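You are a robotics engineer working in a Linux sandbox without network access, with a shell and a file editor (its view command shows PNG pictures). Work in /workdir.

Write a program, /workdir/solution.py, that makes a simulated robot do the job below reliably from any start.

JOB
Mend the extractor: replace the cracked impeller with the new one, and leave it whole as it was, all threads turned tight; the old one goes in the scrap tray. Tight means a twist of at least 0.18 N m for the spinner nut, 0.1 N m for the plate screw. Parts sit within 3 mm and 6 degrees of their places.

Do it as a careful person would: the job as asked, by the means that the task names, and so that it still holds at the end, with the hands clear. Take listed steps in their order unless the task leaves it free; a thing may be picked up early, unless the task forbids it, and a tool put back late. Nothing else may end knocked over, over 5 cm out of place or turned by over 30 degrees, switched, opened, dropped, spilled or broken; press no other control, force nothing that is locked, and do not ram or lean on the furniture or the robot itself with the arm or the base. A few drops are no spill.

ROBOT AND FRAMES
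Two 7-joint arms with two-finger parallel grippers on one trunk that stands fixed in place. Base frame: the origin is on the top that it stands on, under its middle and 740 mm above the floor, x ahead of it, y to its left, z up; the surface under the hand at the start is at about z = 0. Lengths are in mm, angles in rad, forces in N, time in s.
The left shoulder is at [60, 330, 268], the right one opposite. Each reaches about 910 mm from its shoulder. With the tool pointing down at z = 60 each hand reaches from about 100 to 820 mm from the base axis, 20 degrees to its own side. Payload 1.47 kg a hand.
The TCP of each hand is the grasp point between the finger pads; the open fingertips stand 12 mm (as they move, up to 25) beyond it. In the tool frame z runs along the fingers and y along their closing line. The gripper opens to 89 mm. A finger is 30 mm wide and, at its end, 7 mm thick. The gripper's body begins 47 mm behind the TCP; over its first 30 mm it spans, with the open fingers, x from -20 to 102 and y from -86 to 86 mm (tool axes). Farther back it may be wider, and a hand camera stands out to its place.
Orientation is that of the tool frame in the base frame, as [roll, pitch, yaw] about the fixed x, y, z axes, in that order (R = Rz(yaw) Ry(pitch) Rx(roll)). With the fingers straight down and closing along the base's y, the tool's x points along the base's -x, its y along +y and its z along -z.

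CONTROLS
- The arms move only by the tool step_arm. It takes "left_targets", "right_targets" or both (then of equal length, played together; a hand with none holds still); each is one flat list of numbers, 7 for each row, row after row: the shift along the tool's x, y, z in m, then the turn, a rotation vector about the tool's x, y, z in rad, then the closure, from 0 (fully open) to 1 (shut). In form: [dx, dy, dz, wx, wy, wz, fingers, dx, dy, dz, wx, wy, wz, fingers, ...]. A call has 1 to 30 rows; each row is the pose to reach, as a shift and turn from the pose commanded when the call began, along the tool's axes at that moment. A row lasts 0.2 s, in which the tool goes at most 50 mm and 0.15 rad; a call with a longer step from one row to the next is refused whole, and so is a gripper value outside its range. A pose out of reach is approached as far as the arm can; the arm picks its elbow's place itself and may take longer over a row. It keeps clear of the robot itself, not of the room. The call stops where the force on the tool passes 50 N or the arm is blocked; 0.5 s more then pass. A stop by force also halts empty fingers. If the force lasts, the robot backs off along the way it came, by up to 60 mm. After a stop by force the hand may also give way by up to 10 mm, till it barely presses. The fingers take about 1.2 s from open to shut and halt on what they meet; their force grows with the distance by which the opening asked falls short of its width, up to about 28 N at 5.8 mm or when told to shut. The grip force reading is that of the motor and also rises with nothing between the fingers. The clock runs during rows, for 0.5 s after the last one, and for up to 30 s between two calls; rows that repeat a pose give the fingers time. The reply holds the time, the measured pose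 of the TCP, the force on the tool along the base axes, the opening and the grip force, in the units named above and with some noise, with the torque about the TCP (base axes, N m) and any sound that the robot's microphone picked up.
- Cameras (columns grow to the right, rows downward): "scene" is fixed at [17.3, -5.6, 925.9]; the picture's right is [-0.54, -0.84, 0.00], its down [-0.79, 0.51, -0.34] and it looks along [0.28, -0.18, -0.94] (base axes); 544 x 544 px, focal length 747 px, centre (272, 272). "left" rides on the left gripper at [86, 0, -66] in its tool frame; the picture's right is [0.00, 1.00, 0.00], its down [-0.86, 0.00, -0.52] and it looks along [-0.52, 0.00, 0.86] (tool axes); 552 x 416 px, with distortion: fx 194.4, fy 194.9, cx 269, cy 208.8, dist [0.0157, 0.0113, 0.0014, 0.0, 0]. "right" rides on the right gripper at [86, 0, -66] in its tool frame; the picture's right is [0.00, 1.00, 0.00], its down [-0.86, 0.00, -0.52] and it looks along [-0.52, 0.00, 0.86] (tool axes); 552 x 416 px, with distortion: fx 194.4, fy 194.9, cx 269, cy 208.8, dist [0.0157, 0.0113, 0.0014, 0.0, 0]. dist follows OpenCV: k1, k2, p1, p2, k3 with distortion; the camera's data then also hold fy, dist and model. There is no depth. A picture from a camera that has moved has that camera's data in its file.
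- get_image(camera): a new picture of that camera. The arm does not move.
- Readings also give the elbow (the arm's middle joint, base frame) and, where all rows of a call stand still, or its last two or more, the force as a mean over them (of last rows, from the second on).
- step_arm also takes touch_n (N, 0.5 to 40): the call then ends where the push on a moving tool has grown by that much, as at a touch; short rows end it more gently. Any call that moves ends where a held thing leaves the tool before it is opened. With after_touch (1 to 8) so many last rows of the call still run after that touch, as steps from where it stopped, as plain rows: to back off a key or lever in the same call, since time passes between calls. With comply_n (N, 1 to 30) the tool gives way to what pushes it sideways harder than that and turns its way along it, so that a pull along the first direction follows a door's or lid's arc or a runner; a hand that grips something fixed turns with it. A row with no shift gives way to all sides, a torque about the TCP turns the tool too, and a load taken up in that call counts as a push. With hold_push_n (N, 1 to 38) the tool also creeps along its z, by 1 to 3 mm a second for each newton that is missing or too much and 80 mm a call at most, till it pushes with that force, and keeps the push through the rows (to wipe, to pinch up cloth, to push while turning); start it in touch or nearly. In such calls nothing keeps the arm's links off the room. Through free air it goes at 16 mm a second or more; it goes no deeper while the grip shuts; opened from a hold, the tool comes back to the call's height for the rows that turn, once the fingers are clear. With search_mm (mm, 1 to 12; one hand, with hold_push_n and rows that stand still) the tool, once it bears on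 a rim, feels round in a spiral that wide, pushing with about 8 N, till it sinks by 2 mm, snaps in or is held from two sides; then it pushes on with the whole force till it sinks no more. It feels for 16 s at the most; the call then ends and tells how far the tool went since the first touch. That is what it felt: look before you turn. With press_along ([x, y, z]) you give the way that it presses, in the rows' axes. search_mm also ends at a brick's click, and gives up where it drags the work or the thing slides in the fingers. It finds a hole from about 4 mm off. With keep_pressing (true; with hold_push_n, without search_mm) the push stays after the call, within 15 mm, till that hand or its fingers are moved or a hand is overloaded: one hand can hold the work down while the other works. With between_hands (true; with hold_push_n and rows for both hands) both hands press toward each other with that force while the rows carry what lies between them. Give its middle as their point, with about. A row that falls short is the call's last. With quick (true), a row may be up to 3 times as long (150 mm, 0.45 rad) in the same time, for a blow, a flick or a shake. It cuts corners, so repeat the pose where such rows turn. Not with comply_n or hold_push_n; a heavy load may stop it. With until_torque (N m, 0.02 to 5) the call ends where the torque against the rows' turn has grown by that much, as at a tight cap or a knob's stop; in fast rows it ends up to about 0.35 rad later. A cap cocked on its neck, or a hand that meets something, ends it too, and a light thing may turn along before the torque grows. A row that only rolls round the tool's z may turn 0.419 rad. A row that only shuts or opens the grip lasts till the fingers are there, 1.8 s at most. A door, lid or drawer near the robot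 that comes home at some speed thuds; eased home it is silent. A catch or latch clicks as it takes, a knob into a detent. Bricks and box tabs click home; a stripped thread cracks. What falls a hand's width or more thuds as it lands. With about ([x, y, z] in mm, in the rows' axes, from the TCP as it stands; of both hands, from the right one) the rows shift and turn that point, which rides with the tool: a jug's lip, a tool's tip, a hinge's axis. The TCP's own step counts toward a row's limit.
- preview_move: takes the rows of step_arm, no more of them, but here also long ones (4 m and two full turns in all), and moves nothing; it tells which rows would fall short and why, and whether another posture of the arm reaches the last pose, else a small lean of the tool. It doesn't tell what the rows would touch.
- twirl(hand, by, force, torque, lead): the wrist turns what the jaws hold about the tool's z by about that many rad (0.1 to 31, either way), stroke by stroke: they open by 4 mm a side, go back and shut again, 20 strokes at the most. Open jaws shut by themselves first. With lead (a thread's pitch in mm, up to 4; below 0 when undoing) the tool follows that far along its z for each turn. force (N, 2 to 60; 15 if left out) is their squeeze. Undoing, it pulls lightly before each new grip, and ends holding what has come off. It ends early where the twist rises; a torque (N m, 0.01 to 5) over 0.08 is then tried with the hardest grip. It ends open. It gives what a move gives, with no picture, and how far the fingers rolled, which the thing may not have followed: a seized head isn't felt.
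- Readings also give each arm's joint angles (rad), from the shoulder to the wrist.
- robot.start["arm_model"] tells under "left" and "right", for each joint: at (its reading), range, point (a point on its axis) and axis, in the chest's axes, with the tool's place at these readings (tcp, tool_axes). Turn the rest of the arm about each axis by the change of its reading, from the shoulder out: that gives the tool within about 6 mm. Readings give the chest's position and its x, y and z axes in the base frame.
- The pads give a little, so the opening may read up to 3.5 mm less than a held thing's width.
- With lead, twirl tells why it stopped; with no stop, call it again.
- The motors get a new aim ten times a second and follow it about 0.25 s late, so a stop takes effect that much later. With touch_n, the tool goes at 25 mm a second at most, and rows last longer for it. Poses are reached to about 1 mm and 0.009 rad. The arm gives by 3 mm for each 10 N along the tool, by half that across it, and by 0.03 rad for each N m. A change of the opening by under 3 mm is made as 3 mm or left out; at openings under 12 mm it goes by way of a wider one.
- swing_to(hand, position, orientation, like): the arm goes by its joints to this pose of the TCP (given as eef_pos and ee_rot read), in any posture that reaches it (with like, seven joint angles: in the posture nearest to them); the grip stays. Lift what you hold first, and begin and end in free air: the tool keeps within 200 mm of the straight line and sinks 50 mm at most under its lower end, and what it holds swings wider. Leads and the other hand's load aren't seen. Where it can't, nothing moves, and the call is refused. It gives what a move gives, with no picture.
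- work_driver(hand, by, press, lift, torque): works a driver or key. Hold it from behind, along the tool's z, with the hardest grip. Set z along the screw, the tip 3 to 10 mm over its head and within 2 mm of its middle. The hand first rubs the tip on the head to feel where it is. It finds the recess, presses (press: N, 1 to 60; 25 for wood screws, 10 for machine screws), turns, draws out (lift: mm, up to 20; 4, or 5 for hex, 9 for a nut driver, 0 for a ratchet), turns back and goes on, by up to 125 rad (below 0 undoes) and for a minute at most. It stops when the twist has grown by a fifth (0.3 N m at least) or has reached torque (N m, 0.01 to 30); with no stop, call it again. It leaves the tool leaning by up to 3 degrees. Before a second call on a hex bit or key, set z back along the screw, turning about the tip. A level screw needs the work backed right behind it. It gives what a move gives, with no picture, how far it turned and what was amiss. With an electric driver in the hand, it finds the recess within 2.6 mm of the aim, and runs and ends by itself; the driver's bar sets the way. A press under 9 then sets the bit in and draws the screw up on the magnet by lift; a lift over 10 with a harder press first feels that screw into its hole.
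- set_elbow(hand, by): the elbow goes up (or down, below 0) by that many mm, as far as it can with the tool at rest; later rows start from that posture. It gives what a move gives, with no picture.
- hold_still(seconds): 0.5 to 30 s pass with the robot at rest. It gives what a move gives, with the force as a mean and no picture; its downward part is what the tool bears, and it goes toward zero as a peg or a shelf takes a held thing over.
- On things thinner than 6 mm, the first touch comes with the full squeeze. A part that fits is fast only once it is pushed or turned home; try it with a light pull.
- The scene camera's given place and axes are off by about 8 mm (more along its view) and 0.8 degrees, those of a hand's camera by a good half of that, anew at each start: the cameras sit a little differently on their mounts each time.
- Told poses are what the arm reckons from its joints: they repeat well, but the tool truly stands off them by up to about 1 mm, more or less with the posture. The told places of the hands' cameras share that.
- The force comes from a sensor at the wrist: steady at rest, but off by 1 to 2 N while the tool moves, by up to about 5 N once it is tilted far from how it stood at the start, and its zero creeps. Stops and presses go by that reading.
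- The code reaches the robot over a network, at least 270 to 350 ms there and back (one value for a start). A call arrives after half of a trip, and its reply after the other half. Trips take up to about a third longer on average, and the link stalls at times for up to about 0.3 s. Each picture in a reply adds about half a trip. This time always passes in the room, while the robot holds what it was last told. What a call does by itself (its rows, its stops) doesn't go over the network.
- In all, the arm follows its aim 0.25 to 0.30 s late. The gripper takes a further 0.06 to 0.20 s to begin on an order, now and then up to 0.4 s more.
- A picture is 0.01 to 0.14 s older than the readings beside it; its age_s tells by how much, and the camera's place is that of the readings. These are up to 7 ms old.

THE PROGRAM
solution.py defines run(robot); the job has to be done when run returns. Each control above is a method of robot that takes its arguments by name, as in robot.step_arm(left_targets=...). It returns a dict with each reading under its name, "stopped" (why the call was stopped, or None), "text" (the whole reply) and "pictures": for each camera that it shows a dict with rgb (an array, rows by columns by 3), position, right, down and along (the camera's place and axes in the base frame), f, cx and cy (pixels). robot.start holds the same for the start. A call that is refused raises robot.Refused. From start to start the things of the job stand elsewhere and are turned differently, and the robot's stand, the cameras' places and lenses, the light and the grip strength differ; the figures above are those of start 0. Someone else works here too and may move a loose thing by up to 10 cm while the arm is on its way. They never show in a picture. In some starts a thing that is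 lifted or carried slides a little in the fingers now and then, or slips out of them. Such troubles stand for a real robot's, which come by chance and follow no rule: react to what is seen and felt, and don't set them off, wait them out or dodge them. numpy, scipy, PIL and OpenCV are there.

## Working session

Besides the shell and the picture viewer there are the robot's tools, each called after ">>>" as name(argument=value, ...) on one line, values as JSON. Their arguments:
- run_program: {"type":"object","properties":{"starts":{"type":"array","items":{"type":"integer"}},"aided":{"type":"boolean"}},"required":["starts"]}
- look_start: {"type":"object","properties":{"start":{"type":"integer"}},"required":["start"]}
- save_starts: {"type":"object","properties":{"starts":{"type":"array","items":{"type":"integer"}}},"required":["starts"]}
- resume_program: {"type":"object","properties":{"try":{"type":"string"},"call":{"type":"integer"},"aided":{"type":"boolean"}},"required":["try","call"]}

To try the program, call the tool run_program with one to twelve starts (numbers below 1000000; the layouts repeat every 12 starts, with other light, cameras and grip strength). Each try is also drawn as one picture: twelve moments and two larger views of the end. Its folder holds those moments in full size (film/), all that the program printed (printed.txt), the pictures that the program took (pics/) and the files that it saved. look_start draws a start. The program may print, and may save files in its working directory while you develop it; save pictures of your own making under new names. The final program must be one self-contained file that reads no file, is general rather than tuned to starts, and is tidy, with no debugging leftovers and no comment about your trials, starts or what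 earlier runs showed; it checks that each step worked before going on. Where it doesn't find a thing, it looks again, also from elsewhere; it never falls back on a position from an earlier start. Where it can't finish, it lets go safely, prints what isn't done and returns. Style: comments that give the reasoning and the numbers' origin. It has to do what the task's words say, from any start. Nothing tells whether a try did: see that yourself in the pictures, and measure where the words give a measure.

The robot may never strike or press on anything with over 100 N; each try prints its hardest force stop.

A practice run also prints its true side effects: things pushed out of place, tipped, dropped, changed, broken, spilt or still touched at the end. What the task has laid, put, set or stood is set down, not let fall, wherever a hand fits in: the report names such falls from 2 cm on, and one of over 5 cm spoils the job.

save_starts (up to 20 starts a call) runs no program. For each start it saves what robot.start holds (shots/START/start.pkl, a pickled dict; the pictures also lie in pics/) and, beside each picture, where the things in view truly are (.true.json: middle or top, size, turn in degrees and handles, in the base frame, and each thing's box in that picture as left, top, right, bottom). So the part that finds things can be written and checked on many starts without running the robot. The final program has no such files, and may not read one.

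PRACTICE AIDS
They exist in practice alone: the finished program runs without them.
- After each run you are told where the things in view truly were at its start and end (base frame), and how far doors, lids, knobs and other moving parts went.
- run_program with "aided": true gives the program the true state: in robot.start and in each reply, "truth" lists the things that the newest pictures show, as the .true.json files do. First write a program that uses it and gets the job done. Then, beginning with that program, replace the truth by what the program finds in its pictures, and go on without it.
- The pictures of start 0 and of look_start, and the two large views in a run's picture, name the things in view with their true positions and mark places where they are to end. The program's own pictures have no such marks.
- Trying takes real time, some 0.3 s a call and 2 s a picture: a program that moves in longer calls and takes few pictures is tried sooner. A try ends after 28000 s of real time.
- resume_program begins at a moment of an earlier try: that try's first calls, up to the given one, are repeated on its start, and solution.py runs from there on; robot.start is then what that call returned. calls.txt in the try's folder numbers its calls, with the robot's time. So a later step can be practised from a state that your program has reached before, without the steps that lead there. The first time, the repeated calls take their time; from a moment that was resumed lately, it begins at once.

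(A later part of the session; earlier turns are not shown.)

```bash
cd /workdir; wc -l src/*.py; cat build.sh; cat dev/wrap.py; cat src/a_geo.py
```

```text
   98 src/a_geo.py
  287 src/b_see.py
   48 src/c_parts.py
  284 src/d_room.py
  158 src/e_arm.py
  249 src/f_hands.py
  633 src/g_job.py
 1757 total
#!/bin/bash
# build.sh final | build.sh STOP [run start step]
cd /workdir
if [ "$1" = final ]; then cat src/*.py > solution.py; else
cat src/*.py dev/wrap.py > solution.py
echo "STOP = ${1:-99}" >> solution.py
if [ -n "$2" ]; then python3 - "$2" "$3" "$4" >> solution.py <<'P'
import sys,pickle
r,s,k=map(int,sys.argv[1:4]); c,b=pickle.load(open(f'/workdir/runs/{r:03d}_start{s}/snaps.pkl','rb'))[k]
print('RESUME =',(b,k)); print('call',c,file=sys.stderr)
P
else echo "RESUME = None" >> solution.py; fi; fi
python3 -m pyflakes solution.py 2>/dev/null; python3 -c "import ast;ast.parse(open('/workdir/solution.py').read())"


# ======================= development wrapper (not part of the final program) =======================
import pickle, time, traceback, sys
np.set_printoptions(precision=2, suppress=True, linewidth=220)
_print = print; LOG = open("log.txt", "w")
def print(*a, **k):
    _print(*a, file=LOG, flush=True)
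    if str(a[0]).startswith(("While", "== FAIL", "== CRASH", "== DONE", "Not done")): _print(*a)
SHOTS = []; TRUTH = {}; STATE = {}
TN = {"screw": "plate screw", "housing": "fan housing", "grille": "fan grille", "plate": "inlet plate", "nut": "spinner nut", "old impeller": "cracked impeller",
      "new impeller": "new impeller", "tray": "scrap tray", "stand": "screwdriver stand", "driver": "cross screwdriver"}
def fp(p): return "(%.1f %.1f %.1f y%.1f l%.1f,%.1f)" % (*p[:3], *np.degrees(p[3:6]))
_play, _look, _fit, _search, _reaches = Arm.play, Arm.look, fit, search, Arm.reaches
CALLS = [0]
class Counting:
    def __init__(s, r): s.r = r; s.start = r.start; s.Refused = r.Refused
    def __getattr__(s, n):
        f = getattr(s.r, n)
        def g(**k):
            out = f(**k); CALLS[0] += 1; STATE["last"] = out
            return out
        return g
def play(self, poses, **o):
    who = [f.name for f in traceback.extract_stack(limit=5)[:-1] if f.name not in ("move", "rise", "wait", "<lambda>", "roll")][-1]
    try:
        return _play(self, poses, **o)
    except self.robot.Refused as e: print("    refused", str(e)[:150]); raise
    finally:
        r = self.reply; heard = " ".join(x for x in r["text"].split("\n") if x.startswith("heard"))
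        print("  #%d t%.0f %s %s n%d %s %s F%s Mz%.2f w%.1f J%d/%d/%d %s %s" % (CALLS[0], r["clock"], self.name[0], who, len(np.atleast_2d(poses)),
              ",".join("%s%g" % (k[0], v) for k, v in o.items() if k != "press_along"), fp(self.pose), np.round(self.read("ft_force"), 1), self.read("moment")[2], self.width, *np.degrees(self.read("joint angles")[1:4]),
              (r["stopped"] or "")[11:75], heard), flush=True)
def look(self):
    v = _look(self); r = STATE["last"]; P = dict(r["pictures"][self.name])
    P.update(cam=self.name, pose=v.tool, w=self.width, truth=r.get("truth"), mount=self.mount.copy(), call=CALLS[0], step=STATE.get("step"),
             load=self.load and self.load.name, held=None if self.load is None else self.held.copy(), who=[f.name for f in traceback.extract_stack(limit=7)[:-1]])
    SHOTS.append(P); TRUTH.clear()
    for t in r.get("truth") or []:
        if "centre" in t: TRUTH.setdefault(t["name"], []).append(t)
    if "plate screw" in TRUTH and STATE.get("step", 0) > 1: print("      screws", [(t["centre"], t["foot_top_z"], t["tilt"]) for t in TRUTH["plate screw"]])
    return v
def fit(views, part, guess, *a, **k):
    t0 = time.process_time(); p, s = _fit(views, part, guess, *a, **k); e = ""
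    for t in sorted(TRUTH.get(TN.get(part.name), []), key=lambda t: np.linalg.norm(p[:2] - t["centre"][:2]))[:1]:
        c = np.array(t["centre"][:2], float); y = np.radians(t["yaw"])
        if part.name == "housing": c -= 17 * heading(y + QUARTER)
        mid = place(p, (0, 0, part.height / 2))
        e = "err %s dyaw %.1f true z %s tilt %s" % (mid[:2] - c, np.degrees(wrap(p[3] - y, QUARTER)) if part.period else 0, t["foot_top_z"], t["tilt"])
    print("    fit[%d] %s x%d %s share %.2f moved %.1f %s" % (len(SHOTS) - 1, part.name, len(views), fp(p), s, np.linalg.norm((p - guess)[:3]), e), flush=True)
    return p, s
def search(views, part, *a):
    p, s = _search(views, part, *a); print("    search %s %s %.2f" % (part.name, fp(p), s)); return p, s
def reaches(self, way):
    ok = _reaches(self, way)
    if not ok: print("    unreachable", self.name, len(way), fp(way[-1]), STATE["last"]["text"][:150].replace("\n", " | "))
    return ok
Arm.play, Arm.look, Arm.reaches = play, look, reaches
def snapshot(job):
    return dict(seat=job.nut.seat.copy(), parts={p.name: p.pose for p in job.room.parts}, arms={a.name: dict(mount=a.mount.copy(), aim=a.aim.copy(), opening=a.opening, load=a.load and a.load.name, held=a.held) for a in job.arms},
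                room=(job.room.easel, job.room.table, job.room.walls), job={k: (v.copy() if isinstance(v, (list, np.ndarray)) else v) for k, v in vars(job).items() if k in KEEP})
KEEP = ("tight", "turns", "closed", "levels", "nut_on", "slid", "driver_turn")
def run(robot):
    robot = Counting(robot); job = Job(robot); snaps = {}; first = 0
    if RESUME:
        first = RESUME[1]; S = pickle.loads(RESUME[0])
        for p in job.room.parts: p.pose = S["parts"][p.name]
        for a in job.arms:
            d = S["arms"][a.name]; a.mount[:] = d["mount"]; a.aim = d["aim"]; a.opening = d["opening"]; a.held = d["held"]
            a.load = next((p for p in job.room.parts if p.name == d["load"]), None)
        job.room.easel, job.room.table, job.room.walls = S["room"]; vars(job).update(S["job"]); job.nut.seat = S["seat"]
    try:
        for k, (name, step) in enumerate(job.steps()):
            if k < first: continue
            if k >= STOP: break
            STATE["step"] = k; snaps[k] = (CALLS[0], pickle.dumps(snapshot(job)))
            print("== STEP %d %s at call %d cpu %.0f" % (k, name, CALLS[0], time.process_time()), flush=True)
            if not job.attempt(name, step):
                print("== FAILED", name); break
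            if k == 0: print("   easel", job.room.easel, "sides", job.room.walls, "fan", fp(job.housing.pose), "mounts", [a.mount * [1, 1, 1, 57.3, 57.3, 57.3] for a in job.arms])
        else: print("== DONE")
    except Exception: print("== CRASH"); print(traceback.format_exc()); _print(traceback.format_exc()[-500:])
    snaps["end"] = (CALLS[0], pickle.dumps(snapshot(job)))
    pickle.dump(SHOTS, open("shots.pkl", "wb")); pickle.dump(snaps, open("snaps.pkl", "wb"))
"""Mends the extractor fan: grille, plate screws, plate, spinner nut and cracked impeller come
off, the new impeller goes on, and everything goes back in the reverse order.

Lengths are in mm, angles in rad, forces in N, torques in N m.
A tool pose is [x, y, z, yaw, lean x, lean y]: the fingers point down, the hand's camera stands
toward the azimuth yaw, and the wrist is then tipped toward (lean x, lean y) by that vector's
length. A thing's pose is [x, y, z, yaw] of the middle of its underside.
"""
from itertools import islice

import cv2
import numpy as np
from scipy import ndimage
from scipy.optimize import least_squares
from scipy.spatial import cKDTree
from scipy.spatial.distance import cdist
from scipy.spatial.transform import Rotation

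QUARTER = np.pi / 2
OPEN = 89.0
FLIP = np.diag([1.0, -1.0, -1.0])  # from a pose's axes (z up) to the tool's (z along the fingers)


class Trouble(Exception):
    """A step did not work."""


class Stuck(Trouble):
    """A part that should be free is held fast."""


# ---------------------------------------------------------------------------------- geometry

def wrap(angle, period=2 * np.pi):
    return (angle + period / 2) % period - period / 2


def heading(angle):
    return np.array([np.cos(angle), np.sin(angle)])


def pose(xy, z, yaw, lean=(0.0, 0.0)):
    return np.array([xy[0], xy[1], z, yaw, lean[0], lean[1]], float)


def at_height(p, z):
    p = np.array(p, float)
    p[..., 2] = z
    return p


def tipping(lean):
    """Rotations that tip the vertical toward each lean vector."""
    flat = np.reshape(lean, (-1, 2))
    turns = Rotation.from_rotvec(np.c_[-flat[:, 1], flat[:, 0], np.zeros(len(flat))])
    return turns.as_matrix().reshape(np.shape(lean)[:-1] + (3, 3))


def frame(p):
    """The axes of one pose or many, as columns, with z up."""
    c, s = np.cos(p[..., 3]), np.sin(p[..., 3])
    o = np.zeros_like(c)
    return tipping(p[..., 4:6]) @ np.stack([c, -s, o, s, c, o, o, o, o + 1], -1).reshape(c.shape + (3, 3))


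def pose_of(position, axes, near_yaw):
    """The pose with these axes; of the yaws a full turn apart, the one nearest near_yaw."""
    lean = axes[:2, 2] / np.sinc(np.arccos(np.clip(axes[2, 2], -1, 1)) / np.pi)
    x = tipping(lean).T @ axes[:, 0]
    return pose(position, position[2], near_yaw + wrap(np.arctan2(x[1], x[0]) - near_yaw), lean)


def place(p, points):
    """Points given in the axes of pose p, in the base frame."""
    return p[:3] + np.asarray(points, float) @ frame(p).T


def compose(a, b):
    """Pose b, given in the axes of pose a, in the base frame."""
    return pose_of(place(a, b[:3]), frame(a) @ frame(b), a[3] + b[3])


def inverse(p):
    return pose_of(-p[:3] @ frame(p), frame(p).T, -p[3])


def line(a, b, step=30.0, turn=0.13):
    """Poses from a (left out) to b, at most step mm and turn rad apart."""
    d = b - a
    n = max(1, np.linalg.norm(d[:3]) / step, np.linalg.norm(d[3:]) / turn)
    n = int(np.ceil(n - 1e-9))
    return a + d * np.arange(1, n + 1)[:, None] / n


def polyline(points, step=30.0, turn=0.13):
    return np.vstack([line(a, b, step, turn) for a, b in zip(points[:-1], points[1:])])
```

```bash
cd /workdir; cat src/e_arm.py
```

```text
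# ---------------------------------------------------------------------------------- the arms

class Arm:
    """One arm: turns absolute poses into the relative rows of step_arm and keeps the readings.

    aim is the pose last commanded; load is the part in the fingers and held its pose in the hand.
    """

    def __init__(self, robot, name):
        self.robot, self.name, self.reply = robot, name, robot.start
        model = robot.start["arm_model"][name]
        self.shoulder = np.add(robot.start["chest position"], model["point"][0])
        self.side = np.sign(self.shoulder[1])
        self.rest = pose((300, 330 * self.side), 390, -0.45 * self.side)
        # Which way round the wrist is wound shows only in the last joint's reading.
        wound = self.azimuth(self.read("eef_pos")) - model["axis"][0][2] * self.read("joint angles")[6]
        self.aim = pose((0, 0), 0, wound)
        self.aim = self.pose
        self.opening = OPEN
        self.mount, self.idle = np.zeros(6), 0.0
        self.load = self.held = self.other = None

    def read(self, key):
        return np.array(self.reply[f"{self.name}_{key}"], float)

    @property
    def pose(self):
        axes = Rotation.from_euler("xyz", self.read("ee_rot")).as_matrix() @ FLIP
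        return pose_of(self.read("eef_pos"), axes, self.aim[3])

    @property
    def width(self):
        return float(self.read("grip_width"))

    @property
    def push(self):
        """The force with which the tool bears down; below 0 it pulls."""
        return float(self.read("ft_force")[2])

    def azimuth(self, point):
        return np.arctan2(point[1] - self.shoulder[1], point[0] - self.shoulder[0])

    def radius(self, point):
        return np.hypot(point[0] - self.shoulder[0], point[1] - self.shoulder[1])

    def unwound(self, point, yaw):
        """Of the yaws a full turn apart, the one that twists the wrist least at that point."""
        return self.azimuth(point) + wrap(yaw - self.azimuth(point))

    def carrying(self, poses):
        """The tool poses that put the load at these poses."""
        grip = inverse(self.held)
        return np.reshape([compose(p, grip) for p in np.atleast_2d(poses)], np.shape(poses))

    def load_pose(self):
        return compose(self.pose, self.held)

    @property
    def load_yaw(self):
        return compose(self.aim, self.held)[3]

    def rows(self, poses):
        start = frame(self.aim) @ FLIP
        shifts = (poses[:, :3] - self.aim[:3]) @ start / 1000
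        turns = Rotation.from_matrix(start.T @ frame(poses) @ FLIP).as_rotvec()
        # A rotation vector flips at half a turn; the rows must run on through it.
        flipped = turns[:, 2] * (poses[:, 3] - self.aim[3]) > 1
        turns[flipped] *= 1 - 2 * np.pi / np.linalg.norm(turns[flipped], axis=1, keepdims=True)
        return {self.name + "_targets": np.c_[shifts, turns, np.full(len(poses), 1 - self.opening / OPEN)].ravel().tolist()}

    def reaches(self, way):
        """Whether the arm can go from its aim along these corners."""
        for count in (30, 12):
            poses = polyline([self.aim, *way], 40, 0.5)
            poses = poses[np.unique(np.linspace(0, len(poses) - 1, count).round().astype(int))]
            try:
                return "would fall short" not in self.robot.preview_move(**self.rows(poses))["text"]
            except self.robot.Refused:
                pass
        return False

    def play(self, poses, **options):
        """Goes through the poses; tells whether a touch or twist that was asked for ended it."""
        poses = np.array(poses, ndmin=2)
        for batch in np.array_split(poses, np.ceil(len(poses) / 30)):
            path = [self.aim, *batch]
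            if "hold_push_n" in options:
                options["press_along"] = (-frame(self.aim)[2] @ FLIP).tolist()
            self.reply = self.robot.step_arm(**self.rows(batch), **options)
            stopped, self.aim = self.reply["stopped"], batch[-1].copy()
            if stopped or "out of reach" in self.reply["text"]:
                # After a touch the commanded pose lies on the path; after other stops it is the measured one.
                path = polyline(path, 0.5)
                off = path - self.pose
                self.aim = path[np.argmin(np.linalg.norm(off[:, :3], axis=1) + 20 * np.abs(wrap(off[:, 3])))]
                if not stopped or "row's line" not in stopped:
                    self.aim = self.pose
                if not stopped or "asked" not in stopped:
                    raise Trouble(f"{self.name} hand: {stopped or 'a pose was out of reach'}")
                return True
            if "hold_push_n" in options:  # the push stays, and the arm gives by 0.3 mm for each N
                poses[:, 2] += self.pose[2] - 0.3 * self.push - self.aim[2]
                self.aim = batch[-1].copy()
            elif np.linalg.norm(self.read("ft_force")) < 2:
                self.aim += 0.25 * (self.pose - self.aim)  # wears off what earlier stops left unknown
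        return False

    def move(self, goal, step=30.0, **options):
        return self.play(line(self.aim, goal, step), **options)

    def rise(self, by, step=20.0, **options):
        return self.move(at_height(self.aim, self.aim[2] + by), step, **options)

    def wait(self, rows=3, **options):
        self.play([self.aim] * rows, **options)

    def align(self, goal):
        """Comes down to a pose in free air, and once more where the joints' play left the load off it."""
        point, aim = (0, 0, 0) if self.load is None else self.held[:3], goal
        for _ in range(3):
            self.play([*line(self.aim, at_height(aim, aim[2] + 3), 15), aim, aim])
            miss = place(goal, point) - place(self.pose, point)
            if np.hypot(*miss[:2]) < 0.5:
                break
            aim = self.aim + 0.8 * np.r_[miss, goal[3] - self.pose[3], 0, 0]

    def grip(self, opening):
        if opening != self.opening:
            self.opening = opening
            self.play(self.aim)

    def roll(self, axis, yaw, step, climb=0.0, rest=1, **options):
        """Turns the load to this yaw about the upright axis, step rad a row at most, and rests for some rows."""
        start = compose(self.aim, self.held)
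        ends = pose(axis, start[2], start[3]), pose(axis, start[2] + climb, yaw)
        rows = self.carrying(line(*ends, turn=step))
        try:
            return self.play([*rows, *[rows[-1]] * rest], **options)
        except self.robot.Refused:  # only a tool that rolls about its own z may take steps over 0.15 rad
            if step <= 0.14:
                raise
            return self.roll(axis, yaw, 0.14, climb, rest, **options)

    def look(self):
        return View(self.robot.get_image(camera=self.name)["pictures"][self.name], self.pose, self.width, self.mount)

    def twist(self, samples=1):
        """The torque on the tool about the vertical since the last tare, as a mean."""
        readings = [self.read("moment")[2]]
        for _ in range(samples - 1):
            self.wait(2)
            readings.append(self.read("moment")[2])
        return float(np.mean(readings)) - self.idle

    def tare(self):
        self.idle += self.twist()
```

```bash
cd /workdir; cat src/f_hands.py
```

```text
# ---------------------------------------------------------------------------------- handling

HOVER = 66.0  # over a grip: the fingertips then clear even the driver's cap
CARRY = 78.0  # a load's underside on its way: over the housing's rim and every loose part
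AGREE = 0.5   # share of a part's edge points that must agree for it to count as seen
HANDY = 330.0  # from its own base, where a hand has the most room to turn


def best_first(ways):
    """Sorts (merit, ...) tuples and drops the merits."""
    return [way[1:] for way in sorted(ways, key=lambda way: -way[0])]


class Hands:
    """Finding, fetching, carrying and placing the parts, with whichever arm has the room."""

    def __init__(self, robot):
        left, right = self.arms = Arm(robot, "left"), Arm(robot, "right")
        left.other, right.other = right, left
        parts = make_parts()
        self.housing, self.grille, self.plate, self.nut, self.old, self.new, self.tray, self.stand, self.driver = parts
        self.room = Room(self.arms, parts)
        self.closed = self.nut_on = True

    # ------------------------------------------------------------------------------ moving

    def travel(self, arm, goal, opening=None, then=(), alone=True):
        """Takes the hand to goal, if there is a clear way and the poses after it are in reach too."""
        if alone:
            self.retire(arm.other)
        other = arm.other.aim, arm.other.width
        for way in islice(self.room.routes(arm, arm.aim, goal, max(arm.width, opening or 0), other), 8):
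            if arm.reaches([*way[1:], *then]):
                arm.opening = arm.opening if opening is None else opening
                # Each corner is held for a row, for the arm follows late and would cut it.
                legs = [[*line(a, b, 25 if arm.load else 40, 0.14), b] for a, b in zip(way, way[1:]) if np.any(a != b)]
                arm.play(sum(legs, []) + [goal])
                return True
        return False

    def retire(self, arm):
        if np.linalg.norm(arm.aim[:3] - arm.rest[:3]) > 10 and not self.travel(arm, arm.rest, alone=False):
            raise Trouble(f"the {arm.name} hand has no way back to its rest")

    # ------------------------------------------------------------------------------ looking

    def look(self, arm):
        """A picture without what the load hides."""
        view = arm.look()
        if arm.load:
            outline = arm.load.outline
            view.hide(place(arm.load_pose(), np.vstack([outline, outline + [0, 0, arm.load.height]])))
        return view

    def outlooks(self, arm, near):
        """Pictures from where the hand is, then from higher up and from other sides."""
        yield self.look(arm)
        for turn in (0.7, -0.7, 2.0, -2.0):
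            goal = pose(near, 300, arm.azimuth(near) + turn)
            if self.room.clearance(arm, goal, OPEN)[0] > 10 and self.travel(arm, goal):
                yield self.look(arm)

    def locate(self, arm, part):
        """Measures where the part, or what it sits in, now is; someone may have moved it by 100 mm."""
        if part.pose is None:
            return self.locate(arm, part.host)
        shape = self.grille if part is self.housing and self.closed else part
        last, views = at_height(part.pose, part.pose[2] + (shape.home if shape is not part else 0)), []
        for view in self.outlooks(arm, last):
            views.append(view)
            guess, _ = search(views, shape, last[2], last, 130 * len(views) ** 0.5)
            guess[3] = last[3] + (wrap(guess[3] - last[3], shape.period) if shape.period else 0)
            found, share = max((fit(views, shape, start) for start in (last, guess)), key=lambda result: result[1])
            if share > AGREE:
                part.pose = at_height(found, part.pose[2])
                return None
        raise Trouble(f"the {part.name} is not to be seen")

    def find_fallen(self, arm, part):
        """Looks for a part that slipped out: it may be back in its place, on the table or on the fan."""
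        near, views = part.pose, []
        part.pose = None
        home = part.at
        if part is self.driver:  # the next grip shows whether it slid back down its bore
            if np.hypot(*(near - home)[:2]) > 5:
                raise Trouble("the driver has fallen over")
            return
        part.pose = pose(near, 0, near[3])
        for view in self.outlooks(arm, near):
            views.append(view)
            guesses = [search(views, part, z, near, 130 * len(views) ** 0.5)[0] for z in (0, home[2], RIM)]
            found, share = max((fit(views, part, guess, FALLEN) for guess in guesses), key=lambda result: result[1])
            if share > AGREE:
                found[3] = near[3] + (wrap(found[3] - near[3], part.period) if part.period else 0)
                part.pose = pose(found, 0, found[3]) if found[2] < 6 else found
                unfastened = part is self.grille and not self.closed or part is self.nut and not self.nut_on
                if np.linalg.norm((found - home)[:3]) < 5 and not unfastened:
                    part.pose = None
                return
        raise Trouble(f"the {part.name} fell and is not to be seen")

    def check_load(self, arm):
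        """Measures how the load lies in the fingers, where it may have slid."""
        part = arm.load
        view = arm.look()
        expected = compose(view.tool, arm.held)
        # In the tool's axes: it can slide along and turn about the closing line, but hardly across it.
        tries = [fit([view], part, compose(view.tool, arm.held + [x, 0, 0, 0, 0, 0]), part.play, 10) for x in (0, -6, 6)]
        found, share = max(tries, key=lambda result: result[1] - 0.02 * np.linalg.norm((result[0] - expected)[:3]))
        if abs(arm.width - part.grip_width) > 4 or share < 0.4:
            raise Trouble(f"the {part.name} is not in the hand as it should be")
        arm.held = compose(inverse(view.tool), found)

    # ------------------------------------------------------------------------------ gripping

    def grips(self, arm, part, at, lean=0.0):
        """Tool poses that grip the part at that pose, the room that each has, and how handy each is."""
        height = at[2] + part.grip_height + 12 * abs(lean)  # a leaning fingertip dips with its corner
        yaws = arm.unwound(at, at[3] + part.grip_turn + np.arange(0, 6.28, part.period or np.pi / 8))
        tools = np.array([pose(at, height, yaw, lean * heading(yaw)) for yaw in yaws])
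        room = np.min([self.room.clearance(arm, tools + [0, 0, up, 0, 0, 0], part.opening, [at, part.at])
                       for up in (0, 90)], 0)
        strain = 4 * np.abs(yaws - arm.azimuth(at)) + np.abs(arm.radius(at) - HANDY) / 40
        return tools, room, np.minimum(room, 30) - strain

    def choices(self, part, end=None, leans=(0.0, 0.12, 0.22)):
        """Ways (arm, tool pose) to grip the part that will also do at the pose end(arm), the best first.

        Near its own base an arm has room only if the hand leans away from it.
        """
        for lean in leans:
            found = []
            for arm in self.arms:
                tools, room, merit = self.grips(arm, part, part.at, lean)
                if end:  # a round part may be turned at will on its way
                    _, end_room, end_merit = self.grips(arm, part, end(arm), lean)
                    room = np.minimum(room, end_room if part.period else end_room.max())
                    merit = merit + (end_merit if part.period else end_merit.max())
                at_work = np.linalg.norm(arm.aim[:3] - arm.rest[:3]) > 10
                found += [(m + 5 * at_work, arm, tool) for m, r, tool in zip(merit, room, tools) if r > 5]
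            yield from best_first(found)[:8]

    def fetch(self, part, choices):
        """Grips the part in the first of choices() that can be reached; returns the arm."""
        for _ in range(4):
            before = part.at
            for arm, tool in islice(choices(), 24):
                if self.travel(arm, at_height(tool, tool[2] + HOVER), part.opening, [tool]):
                    break
            else:
                raise Trouble(f"no hand can reach the {part.name}")
            grip = compose(inverse(before), tool)
            self.locate(arm, part)
            tool = compose(part.at, grip)
            tool[3] = arm.aim[3] + wrap(tool[3] - arm.aim[3])
            hover = at_height(tool, tool[2] + HOVER)
            if np.linalg.norm(hover[:3] - arm.aim[:3]) > 12 or abs(hover[3] - arm.aim[3]) > 0.15:
                continue  # it isn't where it was: choose and look again
            arm.align(hover)
            if not arm.rise(-HOVER, 5, touch_n=5):
                arm.grip(0)
                if abs(arm.width - part.grip_width) < 3:
                    at = part.at
                    if part is self.driver or not part.period:  # these count their yaw from the hand's
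                        at[3] = tool[3]
                    arm.load, arm.held = part, compose(inverse(tool), at)
                    arm.held[3] = wrap(arm.held[3])
                    return arm
                arm.grip(part.opening)
            arm.move(hover, 10)
        raise Trouble(f"the fingers don't get hold of the {part.name}")

    def lift(self, arm, to=CARRY):
        """Lifts the load, the first 24 mm gently and only while nothing holds it back."""
        if arm.rise(24, 2.5, touch_n=7):
            raise Stuck(f"the {arm.load.name} doesn't come free")
        arm.load.pose = None
        arm.rise(max(to - arm.load_pose()[2], 1), 12)

    # ------------------------------------------------------------------------------ placing

    def stance(self, arm, at):
        """The load's pose for being put at that pose, with the yaw that suits the arm."""
        at = np.array(at, float)
        if arm.load.period:
            at[3] = arm.unwound(at, at[3] - arm.held[3]) + arm.held[3]
        else:
            tools, _, merit = self.grips(arm, arm.load, at, -arm.held[4])
            at[3] = tools[merit.argmax(), 3]
        return at

    def bring(self, arm, at, height=CARRY):
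        """Carries the load to that height over the pose."""
        return self.travel(arm, arm.carrying(at_height(at, height)), then=[arm.carrying(at)])

    def over(self, arm, at, height):
        """Whether the load hangs at that height over the pose, which a new look may have moved."""
        return np.linalg.norm(arm.load_pose()[:3] - [at[0], at[1], height]) < 12

    def lower(self, arm, at, force=3.0):
        """Lowers the load till it bears on something; returns how far it then is over that pose."""
        arm.rise(at[2] - 4 - arm.load_pose()[2], 4, touch_n=force)
        return arm.load_pose()[2] - at[2]

    def wiggle(self, arm, radius, twist=0.0, force=3.0):
        """Presses lightly and goes once round a small circle, so that the load finds its way in."""
        angles = np.linspace(0, 2 * np.pi, 17)
        steps = np.zeros((17, 6))
        steps[:, :2], steps[:, 3] = heading(angles).T, twist * np.sin(3 * angles)
        circle = arm.carrying(compose(arm.aim, arm.held) + radius * steps)
        arm.play(polyline([arm.aim, *circle, arm.aim], turn=0.14), hold_push_n=force)

    def seat(self, arm, at, above, slack=2.5):
        """Lowers the load into a close fit from that height; where it hangs on the rim, it is wiggled in."""
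        arm.align(arm.carrying(at_height(at, above)))
        twist = 0.014 if arm.load in (self.plate, self.grille) else 0  # 1 mm at their edges
        for radius in (1.0, 1.5, 2.2, 3.0):
            if self.lower(arm, at) < slack:
                return
            self.wiggle(arm, radius, twist)
        if self.lower(arm, at) > slack:
            raise Trouble(f"the {arm.load.name} doesn't go into its place")

    def release(self, arm, loose_at=None):
        """Lets go; a part that isn't in its place keeps its pose, at the height loose_at."""
        part, at = arm.load, arm.load_pose()
        part.pose = None if loose_at is None else pose(at, loose_at, at[3])
        arm.load = None
        arm.grip(part.opening)
        arm.rise(HOVER, 15)

    def can_park(self, arm, part):
        """Whether the arm has some choice of spots for the part."""
        return len(list(islice(self.room.free_spots(arm, part, arm.rest, -part.grip_turn), 6))) == 6

    def park(self, arm, near=None):
        """Sets the load down on a free spot of the table."""
        part = arm.load
        for at in islice(self.room.free_spots(arm, part, arm.aim if near is None else near, arm.held[3]), 0, 60, 4):
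            if self.room.table_room(at[None]) and self.bring(arm, at):
                self.check_load(arm)
                arm.move(arm.carrying(at_height(at, 50)), 15)
                if self.lower(arm, at) < 6:
                    return self.release(arm, 0)
                arm.move(arm.carrying(at_height(at, CARRY)), 15)
                self.room.table &= np.linalg.norm(MAP - at[:3], axis=-1) > part.half[0]  # something lies there
        raise Trouble(f"there is no free spot for the {part.name}")
```

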